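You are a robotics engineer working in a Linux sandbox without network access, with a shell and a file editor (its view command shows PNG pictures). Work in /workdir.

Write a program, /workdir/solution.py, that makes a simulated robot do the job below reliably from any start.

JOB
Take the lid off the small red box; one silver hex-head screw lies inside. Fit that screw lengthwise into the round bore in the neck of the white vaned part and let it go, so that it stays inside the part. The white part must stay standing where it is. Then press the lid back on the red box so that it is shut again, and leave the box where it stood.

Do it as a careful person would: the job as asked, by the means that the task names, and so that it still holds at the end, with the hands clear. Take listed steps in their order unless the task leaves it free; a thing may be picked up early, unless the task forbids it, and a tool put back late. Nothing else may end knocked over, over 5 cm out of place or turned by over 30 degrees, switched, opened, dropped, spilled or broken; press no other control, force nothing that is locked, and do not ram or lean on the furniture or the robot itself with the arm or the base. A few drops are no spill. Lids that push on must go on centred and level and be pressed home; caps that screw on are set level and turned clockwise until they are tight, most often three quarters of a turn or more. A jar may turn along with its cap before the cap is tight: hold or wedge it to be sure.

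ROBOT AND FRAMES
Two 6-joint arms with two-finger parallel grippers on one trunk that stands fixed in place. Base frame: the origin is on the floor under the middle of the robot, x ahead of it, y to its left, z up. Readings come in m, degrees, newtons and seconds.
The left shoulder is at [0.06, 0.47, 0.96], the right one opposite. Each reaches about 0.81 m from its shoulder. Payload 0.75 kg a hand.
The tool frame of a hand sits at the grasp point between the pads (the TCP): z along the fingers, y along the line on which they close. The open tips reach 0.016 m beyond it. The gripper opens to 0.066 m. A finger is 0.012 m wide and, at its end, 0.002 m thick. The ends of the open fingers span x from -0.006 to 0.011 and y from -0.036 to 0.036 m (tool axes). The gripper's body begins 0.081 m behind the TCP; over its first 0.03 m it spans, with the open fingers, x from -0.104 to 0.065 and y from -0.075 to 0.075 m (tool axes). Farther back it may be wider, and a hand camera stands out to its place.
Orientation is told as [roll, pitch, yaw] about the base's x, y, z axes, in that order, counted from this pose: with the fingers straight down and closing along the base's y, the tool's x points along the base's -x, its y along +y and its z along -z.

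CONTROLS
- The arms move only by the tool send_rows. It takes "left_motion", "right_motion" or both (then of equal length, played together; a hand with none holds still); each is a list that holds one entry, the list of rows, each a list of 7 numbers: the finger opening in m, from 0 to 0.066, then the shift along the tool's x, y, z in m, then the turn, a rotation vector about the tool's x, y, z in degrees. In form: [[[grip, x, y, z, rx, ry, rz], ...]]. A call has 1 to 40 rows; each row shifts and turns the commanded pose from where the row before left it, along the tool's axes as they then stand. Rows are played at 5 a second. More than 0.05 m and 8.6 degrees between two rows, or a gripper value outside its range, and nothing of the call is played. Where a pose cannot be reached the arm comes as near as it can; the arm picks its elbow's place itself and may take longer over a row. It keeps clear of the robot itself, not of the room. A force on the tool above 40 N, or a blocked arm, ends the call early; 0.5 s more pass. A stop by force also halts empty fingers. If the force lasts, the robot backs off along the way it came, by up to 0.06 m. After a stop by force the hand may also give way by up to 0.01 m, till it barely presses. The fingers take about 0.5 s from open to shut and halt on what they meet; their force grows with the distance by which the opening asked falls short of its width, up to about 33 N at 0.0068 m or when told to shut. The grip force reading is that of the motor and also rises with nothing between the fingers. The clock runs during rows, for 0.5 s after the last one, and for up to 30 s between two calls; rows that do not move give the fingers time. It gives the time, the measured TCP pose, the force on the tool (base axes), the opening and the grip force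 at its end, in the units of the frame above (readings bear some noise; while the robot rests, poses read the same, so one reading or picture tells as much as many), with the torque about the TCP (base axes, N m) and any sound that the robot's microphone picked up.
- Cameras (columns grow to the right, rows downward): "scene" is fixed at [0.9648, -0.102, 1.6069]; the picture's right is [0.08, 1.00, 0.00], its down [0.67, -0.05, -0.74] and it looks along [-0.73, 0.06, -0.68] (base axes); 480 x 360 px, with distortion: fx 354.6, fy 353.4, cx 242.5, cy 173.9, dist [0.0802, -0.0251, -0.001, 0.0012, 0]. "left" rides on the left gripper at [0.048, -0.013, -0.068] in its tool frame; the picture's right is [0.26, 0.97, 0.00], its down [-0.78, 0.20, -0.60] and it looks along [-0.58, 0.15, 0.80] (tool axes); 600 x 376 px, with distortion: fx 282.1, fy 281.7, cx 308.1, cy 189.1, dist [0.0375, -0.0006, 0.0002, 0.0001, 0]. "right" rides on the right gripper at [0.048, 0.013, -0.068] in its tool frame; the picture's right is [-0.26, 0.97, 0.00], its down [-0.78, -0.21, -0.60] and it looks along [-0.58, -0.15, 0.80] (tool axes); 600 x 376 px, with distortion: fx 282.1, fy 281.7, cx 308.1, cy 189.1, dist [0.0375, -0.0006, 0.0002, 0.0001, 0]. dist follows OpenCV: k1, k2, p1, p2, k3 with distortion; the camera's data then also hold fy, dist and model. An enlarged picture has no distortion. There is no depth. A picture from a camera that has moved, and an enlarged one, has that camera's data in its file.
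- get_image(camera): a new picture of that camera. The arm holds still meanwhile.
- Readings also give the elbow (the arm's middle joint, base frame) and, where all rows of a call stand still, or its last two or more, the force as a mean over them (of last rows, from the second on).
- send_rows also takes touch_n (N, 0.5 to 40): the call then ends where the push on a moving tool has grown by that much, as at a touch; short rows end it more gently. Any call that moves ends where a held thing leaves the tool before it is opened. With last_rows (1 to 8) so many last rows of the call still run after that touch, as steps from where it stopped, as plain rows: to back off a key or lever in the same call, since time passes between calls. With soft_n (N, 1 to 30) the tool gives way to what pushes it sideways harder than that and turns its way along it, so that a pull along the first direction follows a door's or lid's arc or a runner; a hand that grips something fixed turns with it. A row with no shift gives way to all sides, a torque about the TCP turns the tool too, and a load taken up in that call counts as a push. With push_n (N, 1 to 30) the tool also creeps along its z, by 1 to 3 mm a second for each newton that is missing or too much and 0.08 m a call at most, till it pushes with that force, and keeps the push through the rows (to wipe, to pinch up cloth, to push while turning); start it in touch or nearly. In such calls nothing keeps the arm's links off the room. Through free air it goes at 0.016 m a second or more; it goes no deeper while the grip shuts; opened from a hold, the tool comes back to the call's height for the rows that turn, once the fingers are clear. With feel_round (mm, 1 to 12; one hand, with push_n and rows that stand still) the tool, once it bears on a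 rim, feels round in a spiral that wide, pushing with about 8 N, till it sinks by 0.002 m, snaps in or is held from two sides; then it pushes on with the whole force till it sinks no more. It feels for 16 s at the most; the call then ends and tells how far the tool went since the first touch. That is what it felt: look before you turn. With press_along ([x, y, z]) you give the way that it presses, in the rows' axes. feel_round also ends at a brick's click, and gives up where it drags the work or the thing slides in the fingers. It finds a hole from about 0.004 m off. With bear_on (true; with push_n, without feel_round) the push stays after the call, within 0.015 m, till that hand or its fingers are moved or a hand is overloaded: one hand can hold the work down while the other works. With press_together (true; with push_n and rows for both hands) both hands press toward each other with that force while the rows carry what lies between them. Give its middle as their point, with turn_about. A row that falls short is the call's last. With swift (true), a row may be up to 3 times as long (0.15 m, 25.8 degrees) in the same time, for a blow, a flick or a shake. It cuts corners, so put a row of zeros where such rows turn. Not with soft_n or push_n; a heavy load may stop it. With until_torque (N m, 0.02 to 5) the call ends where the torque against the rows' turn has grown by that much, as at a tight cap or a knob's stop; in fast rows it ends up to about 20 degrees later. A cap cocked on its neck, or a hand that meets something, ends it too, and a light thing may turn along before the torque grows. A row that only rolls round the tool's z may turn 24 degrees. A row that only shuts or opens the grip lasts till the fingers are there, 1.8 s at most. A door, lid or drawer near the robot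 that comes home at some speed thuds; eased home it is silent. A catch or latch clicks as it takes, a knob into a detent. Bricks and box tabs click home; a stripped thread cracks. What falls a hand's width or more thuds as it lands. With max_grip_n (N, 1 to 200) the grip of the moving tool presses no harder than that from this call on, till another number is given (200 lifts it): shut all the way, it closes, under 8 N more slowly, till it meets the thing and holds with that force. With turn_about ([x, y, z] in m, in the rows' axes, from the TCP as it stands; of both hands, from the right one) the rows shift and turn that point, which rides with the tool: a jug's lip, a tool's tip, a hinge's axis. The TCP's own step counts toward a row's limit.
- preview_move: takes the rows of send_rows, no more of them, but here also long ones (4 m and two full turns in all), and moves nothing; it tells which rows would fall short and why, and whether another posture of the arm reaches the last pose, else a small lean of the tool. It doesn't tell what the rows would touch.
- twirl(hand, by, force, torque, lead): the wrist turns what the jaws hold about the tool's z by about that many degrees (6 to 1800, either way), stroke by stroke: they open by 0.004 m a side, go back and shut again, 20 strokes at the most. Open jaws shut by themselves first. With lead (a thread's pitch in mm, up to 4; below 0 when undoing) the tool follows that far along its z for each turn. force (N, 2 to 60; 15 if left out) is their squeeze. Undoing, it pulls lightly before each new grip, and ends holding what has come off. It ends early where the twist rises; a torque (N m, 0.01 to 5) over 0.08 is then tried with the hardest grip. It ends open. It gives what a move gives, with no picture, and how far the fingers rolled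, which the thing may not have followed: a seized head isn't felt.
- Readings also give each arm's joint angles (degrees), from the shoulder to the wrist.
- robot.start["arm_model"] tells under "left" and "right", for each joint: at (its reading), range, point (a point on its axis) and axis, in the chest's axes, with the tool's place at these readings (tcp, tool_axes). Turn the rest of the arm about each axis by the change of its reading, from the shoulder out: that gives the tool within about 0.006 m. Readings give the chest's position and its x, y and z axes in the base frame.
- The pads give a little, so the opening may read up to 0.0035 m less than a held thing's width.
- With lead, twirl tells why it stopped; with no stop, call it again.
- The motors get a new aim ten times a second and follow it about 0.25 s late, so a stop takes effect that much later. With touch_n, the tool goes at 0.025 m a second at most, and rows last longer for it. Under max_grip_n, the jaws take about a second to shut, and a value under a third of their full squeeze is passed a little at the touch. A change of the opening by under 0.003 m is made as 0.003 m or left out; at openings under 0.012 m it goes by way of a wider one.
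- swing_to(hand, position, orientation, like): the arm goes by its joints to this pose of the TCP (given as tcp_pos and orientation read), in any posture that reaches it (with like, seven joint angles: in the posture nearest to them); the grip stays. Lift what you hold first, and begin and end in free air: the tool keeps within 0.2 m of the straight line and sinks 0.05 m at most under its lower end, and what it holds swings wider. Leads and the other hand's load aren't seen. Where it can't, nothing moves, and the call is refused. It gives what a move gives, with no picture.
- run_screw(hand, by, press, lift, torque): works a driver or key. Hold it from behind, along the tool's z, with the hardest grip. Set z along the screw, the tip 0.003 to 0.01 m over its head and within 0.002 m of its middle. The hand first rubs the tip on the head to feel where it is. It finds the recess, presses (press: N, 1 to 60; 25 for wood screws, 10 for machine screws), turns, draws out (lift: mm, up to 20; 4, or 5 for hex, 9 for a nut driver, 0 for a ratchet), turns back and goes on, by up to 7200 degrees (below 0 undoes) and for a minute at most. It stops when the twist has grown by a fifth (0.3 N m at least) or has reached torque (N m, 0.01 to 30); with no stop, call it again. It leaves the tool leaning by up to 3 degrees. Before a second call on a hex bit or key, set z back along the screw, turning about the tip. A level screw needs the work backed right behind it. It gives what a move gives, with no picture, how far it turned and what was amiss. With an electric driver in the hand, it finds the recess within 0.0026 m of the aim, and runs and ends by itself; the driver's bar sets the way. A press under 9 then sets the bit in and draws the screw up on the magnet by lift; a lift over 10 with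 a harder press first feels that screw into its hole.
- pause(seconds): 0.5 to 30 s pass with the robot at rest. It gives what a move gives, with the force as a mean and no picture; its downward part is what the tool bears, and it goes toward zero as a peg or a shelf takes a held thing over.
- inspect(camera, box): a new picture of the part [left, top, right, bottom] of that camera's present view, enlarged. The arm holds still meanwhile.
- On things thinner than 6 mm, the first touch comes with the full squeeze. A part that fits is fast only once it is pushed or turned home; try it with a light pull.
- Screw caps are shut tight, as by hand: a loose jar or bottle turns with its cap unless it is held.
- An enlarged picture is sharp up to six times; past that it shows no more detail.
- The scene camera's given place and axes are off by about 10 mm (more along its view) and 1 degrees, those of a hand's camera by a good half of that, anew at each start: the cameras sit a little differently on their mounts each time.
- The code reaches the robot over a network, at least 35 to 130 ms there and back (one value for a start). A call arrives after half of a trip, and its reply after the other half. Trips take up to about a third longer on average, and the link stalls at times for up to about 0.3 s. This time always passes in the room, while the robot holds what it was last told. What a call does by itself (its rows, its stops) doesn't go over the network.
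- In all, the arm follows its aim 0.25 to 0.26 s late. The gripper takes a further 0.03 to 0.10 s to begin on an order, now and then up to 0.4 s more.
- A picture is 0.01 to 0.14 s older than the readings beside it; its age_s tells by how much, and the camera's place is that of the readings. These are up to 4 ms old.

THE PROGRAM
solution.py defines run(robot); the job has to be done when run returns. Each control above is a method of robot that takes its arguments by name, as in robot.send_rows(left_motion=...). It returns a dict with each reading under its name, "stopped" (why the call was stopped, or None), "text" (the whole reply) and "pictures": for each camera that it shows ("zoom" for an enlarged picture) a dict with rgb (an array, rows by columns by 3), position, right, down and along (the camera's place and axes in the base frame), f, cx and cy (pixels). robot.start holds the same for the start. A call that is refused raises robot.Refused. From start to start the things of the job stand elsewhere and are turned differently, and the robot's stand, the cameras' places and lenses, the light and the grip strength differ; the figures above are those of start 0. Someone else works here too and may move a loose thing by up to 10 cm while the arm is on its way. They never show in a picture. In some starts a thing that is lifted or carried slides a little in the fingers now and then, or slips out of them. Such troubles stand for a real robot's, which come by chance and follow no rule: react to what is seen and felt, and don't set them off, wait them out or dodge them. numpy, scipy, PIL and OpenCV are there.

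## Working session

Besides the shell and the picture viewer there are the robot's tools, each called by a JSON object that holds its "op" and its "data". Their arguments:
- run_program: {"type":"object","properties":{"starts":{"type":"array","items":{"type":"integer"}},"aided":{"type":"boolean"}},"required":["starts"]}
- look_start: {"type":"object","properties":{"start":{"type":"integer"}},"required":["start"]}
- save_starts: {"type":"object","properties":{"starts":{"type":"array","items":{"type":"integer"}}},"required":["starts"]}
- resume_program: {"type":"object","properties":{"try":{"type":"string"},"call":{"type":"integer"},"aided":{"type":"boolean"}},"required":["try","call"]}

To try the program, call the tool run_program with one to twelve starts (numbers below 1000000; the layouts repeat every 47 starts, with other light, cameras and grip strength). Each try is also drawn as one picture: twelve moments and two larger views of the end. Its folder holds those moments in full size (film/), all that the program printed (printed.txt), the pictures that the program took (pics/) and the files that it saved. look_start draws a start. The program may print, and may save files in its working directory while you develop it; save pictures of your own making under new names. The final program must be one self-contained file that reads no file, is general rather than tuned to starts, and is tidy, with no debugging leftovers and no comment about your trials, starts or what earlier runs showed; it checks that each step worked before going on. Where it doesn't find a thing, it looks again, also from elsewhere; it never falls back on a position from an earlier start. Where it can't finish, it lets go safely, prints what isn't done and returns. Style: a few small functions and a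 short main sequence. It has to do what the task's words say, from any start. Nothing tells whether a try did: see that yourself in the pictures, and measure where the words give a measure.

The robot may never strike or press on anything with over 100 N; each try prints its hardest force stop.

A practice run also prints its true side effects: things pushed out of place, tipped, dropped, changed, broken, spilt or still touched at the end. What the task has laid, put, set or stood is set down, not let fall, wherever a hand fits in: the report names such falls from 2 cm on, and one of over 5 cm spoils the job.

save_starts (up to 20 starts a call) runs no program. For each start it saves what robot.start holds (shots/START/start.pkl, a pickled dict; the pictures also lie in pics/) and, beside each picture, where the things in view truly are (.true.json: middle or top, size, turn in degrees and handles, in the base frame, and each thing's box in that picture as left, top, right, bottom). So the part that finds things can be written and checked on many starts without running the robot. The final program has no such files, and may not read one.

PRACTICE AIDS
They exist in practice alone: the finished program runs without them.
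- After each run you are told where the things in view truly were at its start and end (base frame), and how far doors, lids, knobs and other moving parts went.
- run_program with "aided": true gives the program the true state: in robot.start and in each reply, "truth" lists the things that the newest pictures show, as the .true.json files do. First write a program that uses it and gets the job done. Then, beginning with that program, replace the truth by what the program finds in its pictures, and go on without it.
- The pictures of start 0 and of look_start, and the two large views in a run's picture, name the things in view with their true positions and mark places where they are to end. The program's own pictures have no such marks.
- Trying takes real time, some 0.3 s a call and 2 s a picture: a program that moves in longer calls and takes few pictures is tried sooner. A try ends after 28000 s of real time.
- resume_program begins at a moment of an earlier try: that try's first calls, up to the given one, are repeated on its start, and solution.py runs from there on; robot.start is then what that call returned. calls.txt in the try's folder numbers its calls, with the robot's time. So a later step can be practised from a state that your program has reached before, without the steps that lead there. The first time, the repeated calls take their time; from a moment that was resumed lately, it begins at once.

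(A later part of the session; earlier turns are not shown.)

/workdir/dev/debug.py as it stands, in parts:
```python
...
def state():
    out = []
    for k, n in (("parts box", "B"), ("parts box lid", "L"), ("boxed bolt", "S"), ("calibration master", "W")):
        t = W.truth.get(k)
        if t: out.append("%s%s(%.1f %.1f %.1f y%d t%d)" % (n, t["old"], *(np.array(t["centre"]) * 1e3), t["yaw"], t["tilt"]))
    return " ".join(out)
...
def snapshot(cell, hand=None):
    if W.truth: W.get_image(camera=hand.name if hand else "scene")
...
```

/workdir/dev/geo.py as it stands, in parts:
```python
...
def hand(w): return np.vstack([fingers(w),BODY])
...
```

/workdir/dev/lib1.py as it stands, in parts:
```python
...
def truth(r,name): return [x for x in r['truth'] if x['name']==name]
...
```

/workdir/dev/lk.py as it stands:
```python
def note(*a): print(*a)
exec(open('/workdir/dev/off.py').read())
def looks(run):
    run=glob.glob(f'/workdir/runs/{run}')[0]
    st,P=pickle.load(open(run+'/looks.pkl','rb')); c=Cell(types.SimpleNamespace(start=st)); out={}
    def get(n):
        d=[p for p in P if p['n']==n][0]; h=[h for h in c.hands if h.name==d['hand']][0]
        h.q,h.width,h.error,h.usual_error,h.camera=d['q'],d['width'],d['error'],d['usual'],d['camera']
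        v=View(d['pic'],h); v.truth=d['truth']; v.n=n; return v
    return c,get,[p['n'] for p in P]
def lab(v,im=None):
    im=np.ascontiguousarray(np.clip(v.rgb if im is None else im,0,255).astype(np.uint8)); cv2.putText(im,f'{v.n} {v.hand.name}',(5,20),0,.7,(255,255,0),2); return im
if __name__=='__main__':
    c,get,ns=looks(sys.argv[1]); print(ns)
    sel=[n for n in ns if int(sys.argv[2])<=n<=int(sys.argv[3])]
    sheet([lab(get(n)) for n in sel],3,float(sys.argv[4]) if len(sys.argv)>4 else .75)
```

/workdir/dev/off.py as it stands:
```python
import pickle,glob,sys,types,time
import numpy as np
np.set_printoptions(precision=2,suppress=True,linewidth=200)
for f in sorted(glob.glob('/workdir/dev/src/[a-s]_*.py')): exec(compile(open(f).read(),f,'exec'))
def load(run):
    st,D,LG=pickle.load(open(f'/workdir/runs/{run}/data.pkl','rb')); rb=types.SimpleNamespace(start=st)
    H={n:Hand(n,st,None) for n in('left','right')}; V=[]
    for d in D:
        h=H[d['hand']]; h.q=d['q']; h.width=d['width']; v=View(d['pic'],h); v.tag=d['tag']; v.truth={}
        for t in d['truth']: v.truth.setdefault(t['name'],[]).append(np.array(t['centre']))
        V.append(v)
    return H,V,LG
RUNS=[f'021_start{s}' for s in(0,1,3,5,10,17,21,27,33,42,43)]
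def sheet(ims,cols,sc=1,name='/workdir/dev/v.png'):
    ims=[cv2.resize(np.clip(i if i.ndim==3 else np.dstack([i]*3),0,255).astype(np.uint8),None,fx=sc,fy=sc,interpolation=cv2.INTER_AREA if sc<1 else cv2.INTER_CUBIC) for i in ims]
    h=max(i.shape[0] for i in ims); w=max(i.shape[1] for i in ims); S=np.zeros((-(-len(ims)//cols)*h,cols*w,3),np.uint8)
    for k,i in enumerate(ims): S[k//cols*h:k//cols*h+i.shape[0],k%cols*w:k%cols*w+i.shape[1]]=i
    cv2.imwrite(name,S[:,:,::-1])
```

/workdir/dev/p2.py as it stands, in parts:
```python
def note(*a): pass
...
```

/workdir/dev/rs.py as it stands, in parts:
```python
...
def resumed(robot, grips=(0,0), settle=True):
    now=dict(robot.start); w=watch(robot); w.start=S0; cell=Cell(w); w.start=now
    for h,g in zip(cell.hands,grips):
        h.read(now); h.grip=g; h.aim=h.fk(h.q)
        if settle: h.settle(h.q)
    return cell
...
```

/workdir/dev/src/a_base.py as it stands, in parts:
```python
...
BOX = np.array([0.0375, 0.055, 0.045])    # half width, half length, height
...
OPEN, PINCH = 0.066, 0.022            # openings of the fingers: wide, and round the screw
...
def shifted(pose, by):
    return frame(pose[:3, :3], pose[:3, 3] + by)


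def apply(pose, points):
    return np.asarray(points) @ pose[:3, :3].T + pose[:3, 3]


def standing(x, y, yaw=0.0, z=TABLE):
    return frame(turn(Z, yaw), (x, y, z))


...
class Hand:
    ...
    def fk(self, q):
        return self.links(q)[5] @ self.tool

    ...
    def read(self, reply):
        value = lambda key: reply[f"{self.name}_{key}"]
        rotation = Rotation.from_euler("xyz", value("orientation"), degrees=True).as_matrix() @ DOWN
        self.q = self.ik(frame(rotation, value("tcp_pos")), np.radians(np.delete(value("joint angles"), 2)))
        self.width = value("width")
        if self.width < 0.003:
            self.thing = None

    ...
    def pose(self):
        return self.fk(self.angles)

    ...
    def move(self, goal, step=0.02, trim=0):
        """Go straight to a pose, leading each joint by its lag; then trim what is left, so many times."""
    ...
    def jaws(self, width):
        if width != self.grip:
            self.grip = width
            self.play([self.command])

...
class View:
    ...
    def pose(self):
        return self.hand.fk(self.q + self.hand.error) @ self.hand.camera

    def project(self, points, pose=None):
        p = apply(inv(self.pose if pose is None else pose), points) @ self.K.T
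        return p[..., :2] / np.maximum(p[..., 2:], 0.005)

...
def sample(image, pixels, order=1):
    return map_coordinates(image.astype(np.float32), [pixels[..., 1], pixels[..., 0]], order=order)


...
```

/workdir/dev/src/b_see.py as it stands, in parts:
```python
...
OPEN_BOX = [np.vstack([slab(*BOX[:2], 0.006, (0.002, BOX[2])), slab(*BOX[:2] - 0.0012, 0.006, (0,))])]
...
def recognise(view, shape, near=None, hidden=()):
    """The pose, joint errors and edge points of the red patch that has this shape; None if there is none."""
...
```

```bash
cd /workdir; for r in 092_start1 095_start4 095_start5; do echo == $r; grep -A1 "over box\|snap" runs/$r/printed.txt | grep -v "^--" | cut -c1-130| head -24; done; echo; grep -h "over bore\|in bore\| seen \|at screw" runs/09[2-5]*/printed.txt | cut -c1-220 | sed 's/L~\?([^)]*)//'
```

```text
== 092_start1
142   over box [0.5 1.4 4.6] B(358.0 -118.0 802.0 y-88 t0) L(358.0 -117.0 837.0 y-89 t0) S~(432.0 129.0 834.0 y-64 t94) W(433.0 13
   TEXT 143 heard: snap
144   press 4 B(358.0 -117.0 802.0 y-88 t0) L(358.0 -118.0 835.0 y-88 t0) S~(432.0 129.0 834.0 y-64 t94) W(433.0 133.0 860.0 y159 
== 095_start4
294   over box [-0.4 -0.3  6.7] B(441.0 -69.0 802.0 y-90 t0) L(443.0 -69.0 841.0 y-91 t1) S(485.0 246.0 835.0 y99 t82) W(486.0 240
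   TEXT 296 heard: snap
296   press 5 B(442.0 -69.0 802.0 y-91 t0) L(442.0 -69.0 835.0 y-91 t0) S(485.0 246.0 835.0 y99 t82) W(486.0 240.0 860.0 y27 t0)
== 095_start5
180   over box [ 0.3 -0.5  6.5] B(433.0 125.0 802.0 y-90 t0) L(437.0 125.0 836.0 y-88 t1) S(418.0 256.0 834.0 y-142 t94) W(420.0 2
182   press 5 B(434.0 123.0 802.0 y-90 t0) L(438.0 123.0 835.0 y-89 t0) S(418.0 256.0 834.0 y-142 t94) W(420.0 259.0 860.0 y60 t0)
put_lid_on: the lid did not snap on
185      B(434.0 123.0 802.0 y-90 t0) L(438.0 123.0 835.0 y-89 t0) S(418.0 256.0 834.0 y-142 t94) W(420.0 259.0 860.0 y60 t0)

 99   at screw right [0.9 0.3 1.9] B(357.0 -120.0 802.0 y-89 t0)  S(357.0 -109.0 793.0 y-89 t0) W(433.0 133.0 860.0 y159 t0)
114   over bore [435.  129.3 942.7] B(357.0 -120.0 802.0 y-89 t0)  S(429.0 135.0 985.0 y-73 t91) W(433.0 133.0 860.0 y159 t0)
117   in bore 0.0085 B(357.0 -120.0 802.0 y-89 t0)  S(431.0 134.0 959.0 y-63 t91) W(433.0 133.0 860.0 y159 t0)
 97   at screw left 1 [1.3 0.7 0.8] B(433.0 80.0 802.0 y-88 t0)  S(434.0 97.0 793.0 y-90 t0) W(367.0 327.0 860.0 y79 t0)
132   at screw left 1 [ 3.9 -2.3  8.6] B(444.0 77.0 802.0 y-93 t0)  S(464.0 92.0 790.0 y-96 t119) W(400.0 261.0 860.0 y79 t0)
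152   at screw left -1 [ 2.1 -2.   3.9] B(451.0 75.0 802.0 y-93 t0)  S(472.0 76.0 790.0 y-89 t120) W(400.0 261.0 860.0 y79 t0)
170   over bore 0.014 B(449.0 76.0 802.0 y-93 t0)  S(409.0 262.0 994.0 y-42 t85) W(400.0 261.0 860.0 y79 t0)
172   in bore 0.0083 [-0.2  0.4 -0.2] B(449.0 76.0 802.0 y-93 t0)  S(407.0 261.0 967.0 y-36 t85) W(400.0 261.0 860.0 y79 t0)
179   seen True B(449.0 76.0 802.0 y-93 t0)  S(397.0 259.0 835.0 y-113 t86) W(400.0 261.0 860.0 y79 t0)
 95   at screw left -1 [ 0.4 -1.6  1.4] B(435.0 118.0 802.0 y-90 t0)  S(435.0 137.0 793.0 y-91 t0) W(466.0 252.0 860.0 y-6 t0)
106   over bore 0.008 B(435.0 118.0 802.0 y-90 t0)  S(464.0 253.0 977.0 y-78 t89) W(466.0 252.0 860.0 y-6 t0)
108   in bore 0.0085 [-0.7 -0.1 -3. ] B(435.0 118.0 802.0 y-90 t0)  S(463.0 252.0 954.0 y-77 t89) W(466.0 252.0 860.0 y-6 t0)
118   seen False B(435.0 118.0 802.0 y-90 t0)  S(465.0 252.0 834.0 y-63 t94) W(466.0 252.0 860.0 y-6 t0)
116   at screw right 1 [ 0.5 -0.3  0.4] B(468.0 -203.0 802.0 y-71 t0)  S(466.0 -197.0 793.0 y-70 t0) W(512.0 6.0 860.0 y-34 t0)
127   over bore 0.022 B(471.0 -203.0 802.0 y-72 t0)  S(515.0 10.0 983.0 y145 t90) W(512.0 6.0 860.0 y-34 t0)
129   in bore 0.0086 [-0.6 -1.3 -0.7] B(471.0 -203.0 802.0 y-72 t0)  S(513.0 8.0 949.0 y137 t91) W(512.0 6.0 860.0 y-34 t0)
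177   at screw right -1 [2.7 1.  2.8] B(472.0 -202.0 802.0 y-71 t0)  S~(504.0 -3.0 919.0 y-29 t89) W(512.0 6.0 860.0 y-34 t0)
251   at screw right -1 [1.6 1.4 2.3] B(476.0 -200.0 802.0 y-71 t0)  S~(504.0 -3.0 919.0 y-29 t89) W(512.0 6.0 860.0 y-34 t0)
230   at screw left 1 [ 0.4 -1.6  1.3] B(447.0 -70.0 802.0 y-91 t0)  S(446.0 -66.0 793.0 y-90 t0) W(486.0 240.0 860.0 y27 t0)
241   over bore 0.014 B(441.0 -69.0 802.0 y-90 t0)  S(484.0 241.0 978.0 y61 t91) W(486.0 240.0 860.0 y27 t0)
243   in bore 0.0083 [-0.1  0.3 -1.3] B(441.0 -69.0 802.0 y-90 t0)  S(486.0 242.0 952.0 y55 t91) W(486.0 240.0 860.0 y27 t0)
250   seen True B(441.0 -69.0 802.0 y-90 t0)  S(485.0 246.0 835.0 y99 t82) W(486.0 240.0 860.0 y27 t0)
101   at screw left 1 [ 1.1 -0.8  0.7] B(439.0 124.0 802.0 y-89 t0)  S(438.0 141.0 793.0 y-89 t0) W(420.0 259.0 860.0 y60 t0)
113   over bore 0.022 B(433.0 124.0 802.0 y-90 t0)  S(417.0 260.0 976.0 y-63 t90) W(420.0 259.0 860.0 y60 t0)
115   in bore 0.0085 [ 0.2 -0.4 -1.9] B(433.0 124.0 802.0 y-90 t0)  S(418.0 259.0 943.0 y-77 t90) W(420.0 259.0 860.0 y60 t0)
125   seen False B(433.0 124.0 802.0 y-90 t0)  S(418.0 256.0 834.0 y-142 t94) W(420.0 259.0 860.0 y60 t0)
 98   at screw right -1 [-0.2  0.5 -0.2] B(436.0 -17.0 802.0 y-91 t0)  S(436.0 -2.0 793.0 y-91 t0) W(443.0 122.0 860.0 y-122 t0)
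118   at screw right 1 [0.9 0.3 0.9] B(428.0 -19.0 802.0 y-91 t0)  S(437.0 -18.0 793.0 y-84 t0) W(443.0 122.0 860.0 y-122 t0)
130   over bore 0.008 B(428.0 -18.0 802.0 y-91 t0)  S(443.0 125.0 982.0 y-136 t89) W(443.0 122.0 860.0 y-122 t0)
132   in bore 0.0087 [-1.  -1.2 -8.8] B(428.0 -18.0 802.0 y-91 t0)  S(441.0 122.0 951.0 y-128 t88) W(443.0 122.0 860.0 y-122 t0)
162   over bore 0.008 B(428.0 -18.0 802.0 y-91 t0)  S(444.0 128.0 974.0 y74 t96) W(443.0 122.0 860.0 y-122 t0)
163   in bore 0.0084 [-0.2 -0.6 -0.2] B(428.0 -18.0 802.0 y-91 t0)  S(444.0 129.0 956.0 y71 t96) W(443.0 122.0 860.0 y-122 t0)
```

```bash
cd /workdir; ls runs/095_start3/ runs/095_start3/film; ls runs/095_start3/pics | grep png | tr '\n' ' '; sed -n '125,136p' runs/095_start3/calls.txt | cut -c1-250; python3 dev/lk.py 095_start3 124 170 0.62
```

```text
runs/095_start3/:
calls.txt
film
film.png
looks.pkl
pics
printed.txt
solution.py

runs/095_start3/film:
00_0s.png
01_28s.png
02_57s.png
03_96s.png
04_132s.png
05_166s.png
06_217s.png
07_258s.png
08_325s.png
09_418s.png
10_501s.png
11_624s.png
000_left.png 000_right.png 000_scene.png 005_left.png 007_left.png 010_left.png 014_right.png 016_right.png 019_right.png 023_left.png 027_left.png 031_left.png 035_left.png 040_left.png 046_right.png 050_right.png 053_right.png 057_right.png 061_right.png 066_right.png 083_right.png 086_right.png 096_left.png 100_left.png 110_left.png 119_right.png 127_right.png 131_right.png 133_right.png 135_right.png 144_right.png 149_right.png 152_right.png 158_right.png 170_right.png 173_right.png 175_right.png 180_left.png 182_left.png 184_left.png 187_right.png 189_right.png 192_right.png 197_right.png 201_right.png 203_right.png 211_right.png 225_right.png 227_right.png 230_right.png 234_left.png 236_left.png 238_left.png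 242_right.png 244_right.png 246_right.png 251_right.png 253_right.png 257_right.png 260_left.png 262_left.png 264_left.png 268_right.png 270_right.png 272_right.png 277_right.png 281_right.png 283_right.png 291_right.png 125 306.8 s send_rows
126 307.6 s send_rows
127 308.3 s send_rows
128 310.0 s send_rows
129 310.8 s send_rows
130 310.8 s get_image
131 311.6 s send_rows
132 312.9 s send_rows
133 313.9 s send_rows
134 314.8 s send_rows
135 315.6 s swing_to
136 316.4 s swing_to
[4, 6, 8, 11, 13, 15, 18, 21, 24, 27, 30, 34, 37, 39, 42, 45, 48, 64, 66, 75, 78, 95, 102, 105, 107, 109, 122, 124, 141, 143, 145, 149, 151, 153, 156, 158, 160, 165, 168, 170, 191, 193, 195, 199, 201, 203, 206, 208, 210, 215, 217, 220, 223, 225, 227, 230, 232, 234, 239, 242, 244]
```

View /workdir/dev/v.png

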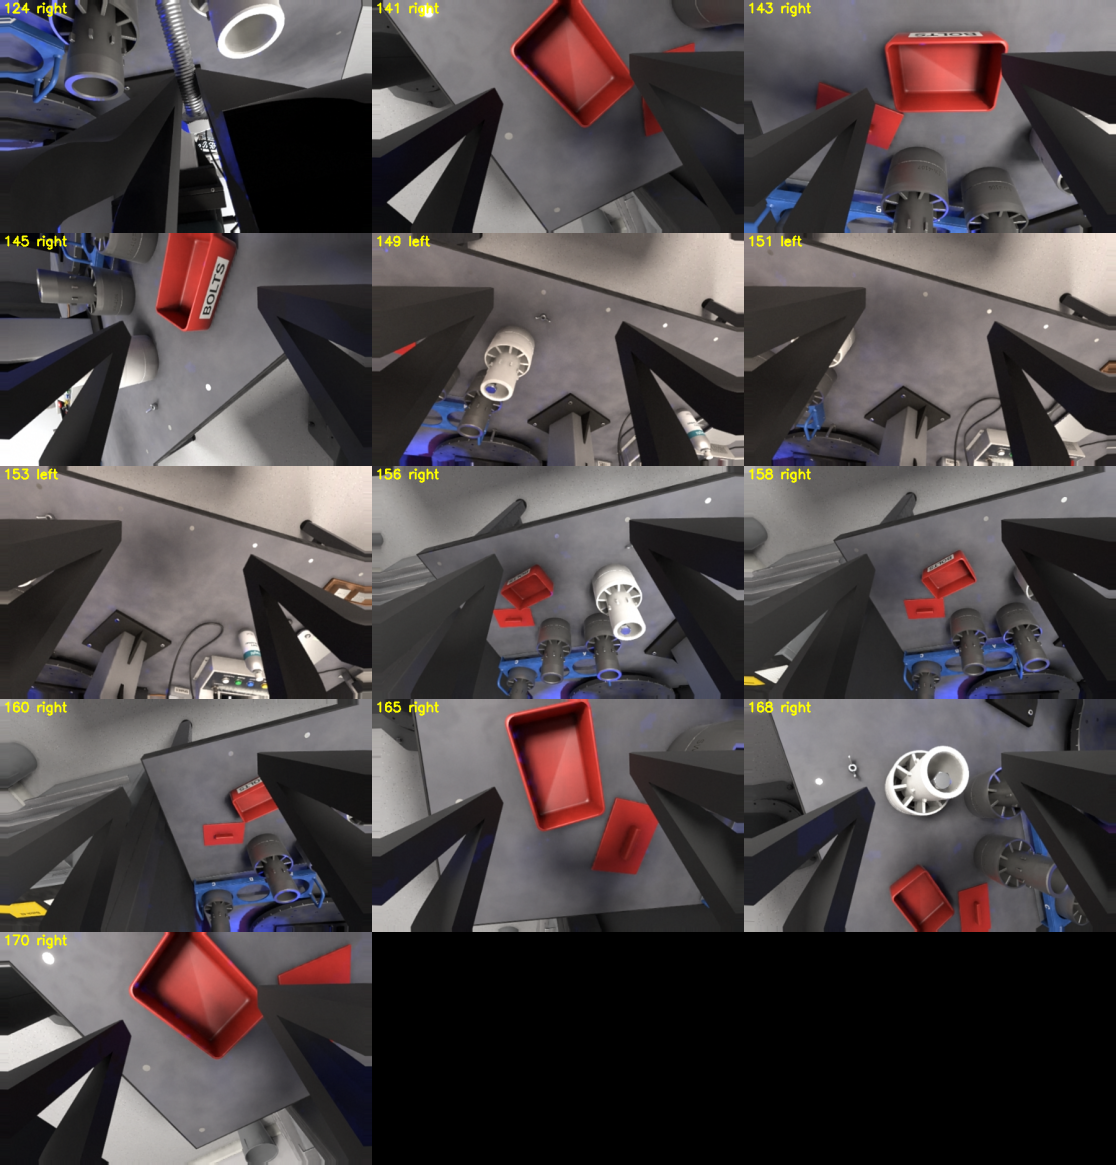

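```bash
cd /workdir; cat > dev/o2.py <<'E'
__name__='x'; exec(open('/workdir/dev/lk.py').read())
c,get,ns=looks('095_start3'); v=get(168); a=v.rgb[50:200,200:400]; v2=get(156); b=v2.rgb[130:300,330:480]
up=lambda i,s:cv2.resize(i,None,fx=s,fy=s,interpolation=cv2.INTER_CUBIC)
sheet([up(a,3.5),up(b,3),cv2.imread('runs/095_start3/pics/144_right.png')[:,:,::-1],cv2.imread('runs/095_start3/pics/135_right.png')[:,:,::-1]],2)
E
python3 dev/o2.py
```

```text
(no output)
```

View /workdir/dev/v.png

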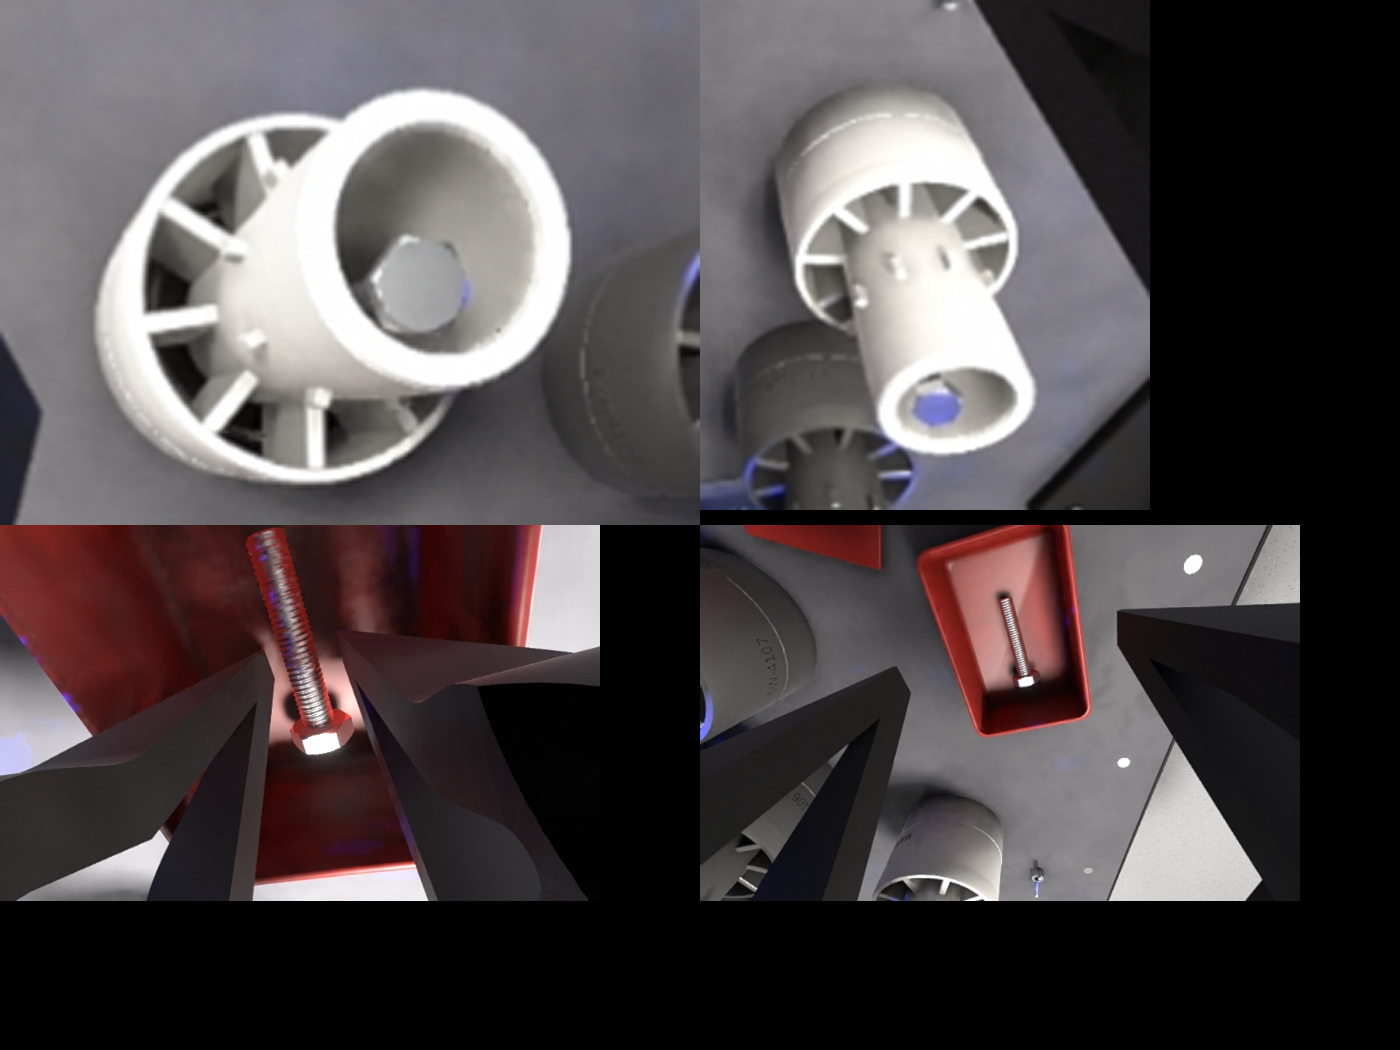

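```bash
cd /workdir; cat dev/rs.py; cat > dev/t.py <<'E'
def run(robot):
    cell = resumed(robot, {"right": 0}, False)
    h = cell.hands[1]
    print(h.pose[:3, :3].round(2).tolist(), h.pose[:3, 3] * 1e3)
    for w in (0.013, 0.016, 0.019, 0.022, 0.026):
        h.jaws(w); snapshot(cell, h); note(w, h.width, h.pose[:3, 3] * 1e3, state())
    h.move(shifted(h.pose, 0.03 * Z)); snapshot(cell, h); note(state())
E
python3 dev/rs.py 3 dev/t.py
```

```text
# build a resume experiment: python3 dev/rs.py START body.py
import sys,pickle,glob,numpy as np
s=pickle.load(open('/workdir/shots/%s/start.pkl'%sys.argv[1],'rb'))
def lit(o):
    if isinstance(o,dict): return {k:lit(v) for k,v in o.items() if k not in('rgb','text','truth')}
    if isinstance(o,np.ndarray): return o.tolist()
    if isinstance(o,(list,tuple)): return [lit(v) for v in o]
    if isinstance(o,np.generic): return o.item()
    return o
src=''.join(open(f).read() for f in sorted(glob.glob('/workdir/dev/src/[a-s]_*.py')))+open('/workdir/dev/debug.py').read()
src+='\nS0=%r\n'%lit(s)+'''
def resumed(robot, grips=(0,0), settle=True):
    now=dict(robot.start); w=watch(robot); w.start=S0; cell=Cell(w); w.start=now
    for h,g in zip(cell.hands,grips):
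        h.read(now); h.grip=g; h.aim=h.fk(h.q)
        if settle: h.settle(h.q)
    return cell
'''+open(sys.argv[2]).read()
open('/workdir/solution.py','w').write(src)
```

{"op": "resume_program", "data": {"try": "095_start3", "call": 130, "aided": true}}

```text
start 3: the program crashed; ended at 319 s after 12 calls; force stops 0; side effects: red box was pushed out of place; picture: runs/096_start3/film.png
truly, at the start (base frame, m): parts box middle [0.48, -0.289, 0.802], turned -90.0 degrees; calibration master middle [0.512, 0.006, 0.86], turned -34.0 degrees; parts box lid middle [0.48, -0.289, 0.835], turned -90.0 degrees; green data cable middle [0.654, 0.291, 1.241]; grey trigger cable middle [0.654, 0.282, 1.27]; data plug middle [0.65, 0.226, 1.226], turned -120.0 degrees; trigger plug middle [0.659, 0.231, 1.268], turned -120.0 degrees
truly, at the end (base frame, m): parts box middle [0.471, -0.203, 0.802], turned -72.0 degrees; calibration master middle [0.512, 0.006, 0.86], turned -34.0 degrees; data plug middle [0.65, 0.226, 1.226], turned -120.0 degrees; camera box data socket middle [0.679, 0.209, 1.226], slid to -0.0 (shut 0.0, open 0.0); trigger plug middle [0.659, 0.231, 1.268], turned -120.0 degrees; green data cable middle [0.654, 0.291, 1.241]; grey trigger cable middle [0.654, 0.282, 1.27]; camera box trigger socket middle [0.687, 0.215, 1.268], slid to 0.0 (shut 0.0, open 0.0); wing nut middle [0.42, 0.061, 0.79], turned -90.0 degrees; scanner box middle [0.805, 0.242, 1.23], turned -120.0 degrees; swirler casting middle [0.67, -0.045, 0.86], turned -170.0 degrees
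truly, parts that move: camera box data socket slides from 0 (shut) to 0 (open) mm: -0 at the start, -0 to -0 on the way, -0 at the end; camera box trigger socket slides from 0 (shut) to 0 (open) mm: 0 at the start, 0 to 0 on the way, 0 at the end
[[-1.0, -0.0, -0.01], [-0.0, 1.0, -0.0], [0.01, -0.0, -1.0]] [ 308.5 -357.9 1175.7]
  2 0.013 0.0157 [506.8  -0.3 962.3] B(471.0 -203.0 802.0 y-72 t0) L(585.0 -295.0 790.0 y-99 t0) S(508.0 9.0 943.0 y-179 t83) W(512.0 6.0 860.0 y-34 t0)
  4 0.016 0.0157 [508.1  -0.7 964.2] B(471.0 -203.0 802.0 y-72 t0) L(585.0 -295.0 790.0 y-99 t0) S~(515.0 8.0 835.0 y-28 t89) W(512.0 6.0 860.0 y-34 t0)
  6 0.019 0.0186 [508.1  -0.7 964.3] B(471.0 -203.0 802.0 y-72 t0) L(585.0 -295.0 790.0 y-99 t0) S~(515.0 8.0 835.0 y-28 t89) W(512.0 6.0 860.0 y-34 t0)
  8 0.022 0.0218 [508.1  -0.7 964.3] B(471.0 -203.0 802.0 y-72 t0) L(585.0 -295.0 790.0 y-99 t0) S~(515.0 8.0 835.0 y-28 t89) W(512.0 6.0 860.0 y-34 t0)
 10 0.026 0.0256 [508.1  -0.7 964.3] B(471.0 -203.0 802.0 y-72 t0) L(585.0 -295.0 790.0 y-99 t0) S~(515.0 8.0 835.0 y-28 t89) W(512.0 6.0 860.0 y-34 t0)
   TEXT 11 right hand out of reach, approached as far as the arm can: row 8 (row 8: joint 2 at its end (1 is at the shoulder); short by 0.023 m and 6.0 degrees)
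Traceback (most recent call last):
  File "solution.py", line 1421, in run
    h.move(shifted(h.pose, 0.03 * Z)); snapshot(cell, h); note(state())
    ~~~~~~^^^^^^^^^^^^^^^^^^^^^^^^^^^
  File "solution.py", line 225, in move
    self.play(path)
    ~~~~~~~~~^^^^^^
  File "solution.py", line 215, in play
    raise Trouble(f"the {self.name} arm fell short of its way")
<run_path>.Trouble: the right arm fell short of its way
```

```bash
cd /workdir; cat > dev/t.py <<'E'
def run(robot):
    cell = resumed(robot, (OPEN, 0), False)
    h = cell.hands[1]
    print(h.pose[:3, :3].round(2).tolist(), h.pose[:3, 3] * 1e3)
    snapshot(cell, h); note(state())
    for w in (0.026,):
        h.jaws(w); snapshot(cell, h); note(w, h.width, h.pose[:3, 3] * 1e3, state())
    h.move(shifted(h.pose, 0.03 * Z)); snapshot(cell, h); note(h.pose[:3, 3] * 1e3, state())
    h.jaws(OPEN); snapshot(cell, h); note(state())
E
python3 dev/rs.py 3 dev/t.py
```

```text
(no output)
```

{"op": "resume_program", "data": {"try": "095_start3", "call": 131, "aided": true}}

```text
start 3: the program ran to its end; ended at 315 s after 7 calls; force stops 0; side effects: red box was pushed out of place; picture: runs/097_start3/film.png
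truly, at the start (base frame, m): parts box middle [0.48, -0.289, 0.802], turned -90.0 degrees; calibration master middle [0.512, 0.006, 0.86], turned -34.0 degrees; parts box lid middle [0.48, -0.289, 0.835], turned -90.0 degrees; green data cable middle [0.654, 0.291, 1.241]; grey trigger cable middle [0.654, 0.282, 1.27]; data plug middle [0.65, 0.226, 1.226], turned -120.0 degrees; trigger plug middle [0.659, 0.231, 1.268], turned -120.0 degrees
truly, at the end (base frame, m): parts box middle [0.471, -0.203, 0.802], turned -72.0 degrees; calibration master middle [0.512, 0.006, 0.86], turned -34.0 degrees; swirler casting middle [0.67, -0.045, 0.86], turned -170.0 degrees; wing nut middle [0.42, 0.061, 0.79], turned -90.0 degrees; swirler casting middle [0.66, -0.185, 0.86], turned 170.0 degrees; data plug middle [0.65, 0.226, 1.226], turned -120.0 degrees; camera box data socket middle [0.679, 0.209, 1.226], slid to -0.0 (shut 0.0, open 0.0); trigger plug middle [0.659, 0.231, 1.268], turned -120.0 degrees; camera box trigger socket middle [0.687, 0.215, 1.268], slid to 0.0 (shut 0.0, open 0.0); parts box lid middle [0.585, -0.295, 0.79], turned -99.0 degrees; green data cable middle [0.654, 0.291, 1.241]; grey trigger cable middle [0.654, 0.282, 1.27]; black link cable middle [0.707, 0.389, 1.161]; scanner box middle [0.805, 0.242, 1.23], turned -120.0 degrees
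truly, parts that move: camera box data socket slides from 0 (shut) to 0 (open) mm: -0 at the start, -0 to -0 on the way, -0 at the end; camera box trigger socket slides from 0 (shut) to 0 (open) mm: 0 at the start, 0 to 0 on the way, 0 at the end
[[-0.07, -0.92, 0.38], [-0.1, 0.38, 0.92], [-0.99, 0.03, -0.12]] [507.8  -0.5 962.8]
  1 B(471.0 -203.0 802.0 y-72 t0) L(585.0 -295.0 790.0 y-99 t0) S(514.0 8.0 952.0 y128 t91) W(512.0 6.0 860.0 y-34 t0)
  3 0.026 0.0256 [507.7  -0.5 963.1] B(471.0 -203.0 802.0 y-72 t0) L(585.0 -295.0 790.0 y-99 t0) S(512.0 2.0 863.0 y-102 t79) W(512.0 6.0 860.0 y-34 t0)
  5 [ 507.9   -1.7 1015.9] B(471.0 -203.0 802.0 y-72 t0) L(585.0 -295.0 790.0 y-99 t0) S(512.0 1.0 835.0 y-104 t83) W(512.0 6.0 860.0 y-34 t0)
  7 B(471.0 -203.0 802.0 y-72 t0) L(585.0 -295.0 790.0 y-99 t0) S(512.0 1.0 835.0 y-104 t83) W(512.0 6.0 860.0 y-34 t0)
```

```bash
cd /workdir; cat dev/p2.py dev/pall.sh; ls dev | head -80
```

```text
def note(*a): pass
exec(open('/workdir/dev/off.py').read())
sys.path.insert(0,'/workdir/dev'); from lay import things
def fake(s):
    st=pickle.load(open(f'/workdir/shots/{s}/start.pkl','rb')); c=Cell(types.SimpleNamespace(start=st))
    th=things(s)+(things(s+47) if s+47<60 else []); g=lambda n:sorted({tuple(t['centre'][:2]) for t in th if t['name']==n})
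    b=g('parts box')[0]; w=g('calibration master')[0]; cs=[x for x in g('swirler casting') if x[0]<.72]
    nom=min((.38,.43,.48),key=lambda x:abs(x-b[0])) if not cs else round(cs[0][0]-.18,2)
    if not cs: cs=[(nom+.18,-.135),(nom+.19,.005)]
    if len(cs)==1 and cs[0][1]>-.05: cs=[(cs[0][0]-.01,cs[0][1]-.14),cs[0]]; nom=cs[0][0]-.18
    c.box=standing(*b); c.mouth=np.r_[w,PART_TOP]; P=BENCH[...,:2]
    tall=np.any([norm(P-x,axis=2)<.055 for x in cs],0)|(P[...,0]>nom+.28)
    right=min(max(cs[0][1]-.215,-.43),b[1]-.1)
    taken=tall|(P[...,0]<nom-.16)|(P[...,1]<right)|(norm(P-w,axis=2)<.06)
    for h in c.hands: h.q=h.posture(home(h))
    c.free,c.tall=[CELL*distance_transform_edt(~m) for m in(taken,tall)]
    return c
if __name__=='__main__':
  for s in map(int,sys.argv[1:]):
    c=fake(s); t=time.time()
    try:
        box=c.box; stand=box if opening_plan(c,box) else working_place(c); A,grip,push,inw=opening_plan(c,stand); c.box=stand
        ang=lambda p:(round(np.degrees(np.arctan2(p[1,2],p[0,2]))),round(np.degrees(np.arccos(-p[2,2]))))
        A.q=A.posture(lid_on(stand)@grip); spot=lid_spot(c,A,grip,stand); B=c.other(A)
        print(s,box[:2,3],c.mouth[:2],A.name,'lean',ang(grip)[1],'stand',(stand-box)[:2,3],round(yaw_of(stand)),'push',ang(push),np.degrees(B.posture(stand@push)).round(),'spot',(spot-stand)[:2,3],round(yaw_of(spot)),end=' ')
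        for h in c.hands: h.q=h.posture(home(h))
        for h in c.hands:
            g=screw_plan(c,h,stand@frame(position=(0,.012,FLOOR)),stand)
            if g is not None: p,d=insertion(c,h,g); print(h.name[0],ang(g),round(g[1,3],3),'ins',ang(p),'up' if p[2,0]>0 else 'down',d,end=' ')
        print(round(time.time()-t,1))
    except Trouble as e: print(s,c.box[:2,3],c.mouth[:2],e,round(time.time()-t,1))
export OMP_NUM_THREADS=1 OPENBLAS_NUM_THREADS=1; cd /workdir; (timeout 500 python3 dev/p2.py 3 7 25 33 42 45 22 43 19 12 34 13 35 39 26 1 36 11 44 8 46 9 20 > /tmp/p1.txt 2>&1 &  timeout 500 python3 dev/p2.py 30 15 17 32 37 40 4 16 21 23 27 29 6 14 24 10 31 28 41 18 0 38 2 5 > /tmp/p2.txt 2>&1; wait); cat /tmp/p1.txt /tmp/p2.txt | sed 's/  */ /g; s/0\././g; s/\. / /g'
V.pkl
a1.py
a2.py
a3.py
a4.py
a5.py
a6.py
b1.py
b2.py
b3.py
b4.py
b5.py
b6.py
b7.py
build.sh
c1.py
cal_021_start0.pkl
cal_021_start1.pkl
cal_021_start10.pkl
cal_021_start17.pkl
cal_021_start21.pkl
cal_021_start27.pkl
cal_021_start3.pkl
cal_021_start33.pkl
cal_021_start42.pkl
cal_021_start43.pkl
cal_021_start5.pkl
d1.py
d2.py
debug.py
e1.py
e10.py
e11.py
e12.py
e13.py
e14.py
e15.py
e2.py
e3.py
e4.py
e5.py
e6.py
e7.py
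e8.py
e9.py
ed.py
geo.py
hands.png
kin.py
lay.py
lib0.py
lib1.py
lk.py
mk.sh
mk1.sh
mont.py
o1.py
o2.py
off.py
p1.py
p2.py
pall.sh
rs.py
scenes0.png
scenes1.png
scenes2.png
src
src_bak1
t.py
t_collect.py
tipfit.py
v.png
vis.py
x0.py
x1.py
```

```bash
cd /workdir; cat > dev/o3.py <<'E'
__name__='x'; exec(open('/workdir/dev/lk.py').read())
ims=[]
for run,nn in (('095_start2',(171,213)),('095_start3',(143,145))):
  c,get,ns=looks(run)
  for n in nn:
    v=get(n); t=v.truth['parts box']; known=standing(*t['centre'][:2],t['yaw']+90)
    f=recognise(v,OPEN_BOX,known); cam=v.hand.fk(v.q+f[1])@v.hand.camera
    ys,zs=np.meshgrid(np.arange(-.06,.06,.0002),np.arange(.05,-.005,-.0002))
    P=apply(f[0],np.dstack([np.full_like(ys,-BOX[0]),ys,zs])); px=v.project(P,cam)
    im=np.dstack([sample(v.rgb[...,k],px) for k in range(3)]).copy()
    for y in range(0,600,50): im[:8,y]=(0,255,0)
    for z in range(0,275,25): im[z,:8]=(0,255,0)
    w=(im[...,1]>.75*im[...,0])&(im[...,1]>120); w[245:]=0; w[:30]=0; w[:,:60]=0; w[:,-60:]=0
    r,cc=np.nonzero(w); print(n,np.percentile(ys[w],[.3,99.7])*1e3,np.percentile(zs[w],[.3,99.7])*1e3)
    ims.append(im)
sheet(ims,2)
E
python3 dev/o3.py
```

```text
171 [-35.4  35.2] [ 7.19 24.8 ]
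213 [-35.4  34.6] [ 6.2 23.8]Traceback (most recent call last):
  File "/workdir/dev/o3.py", line 7, in <module>
    f=recognise(v,OPEN_BOX,known); cam=v.hand.fk(v.q+f[1])@v.hand.camera
                                                     ~^^^
TypeError: 'NoneType' object is not subscriptable
```

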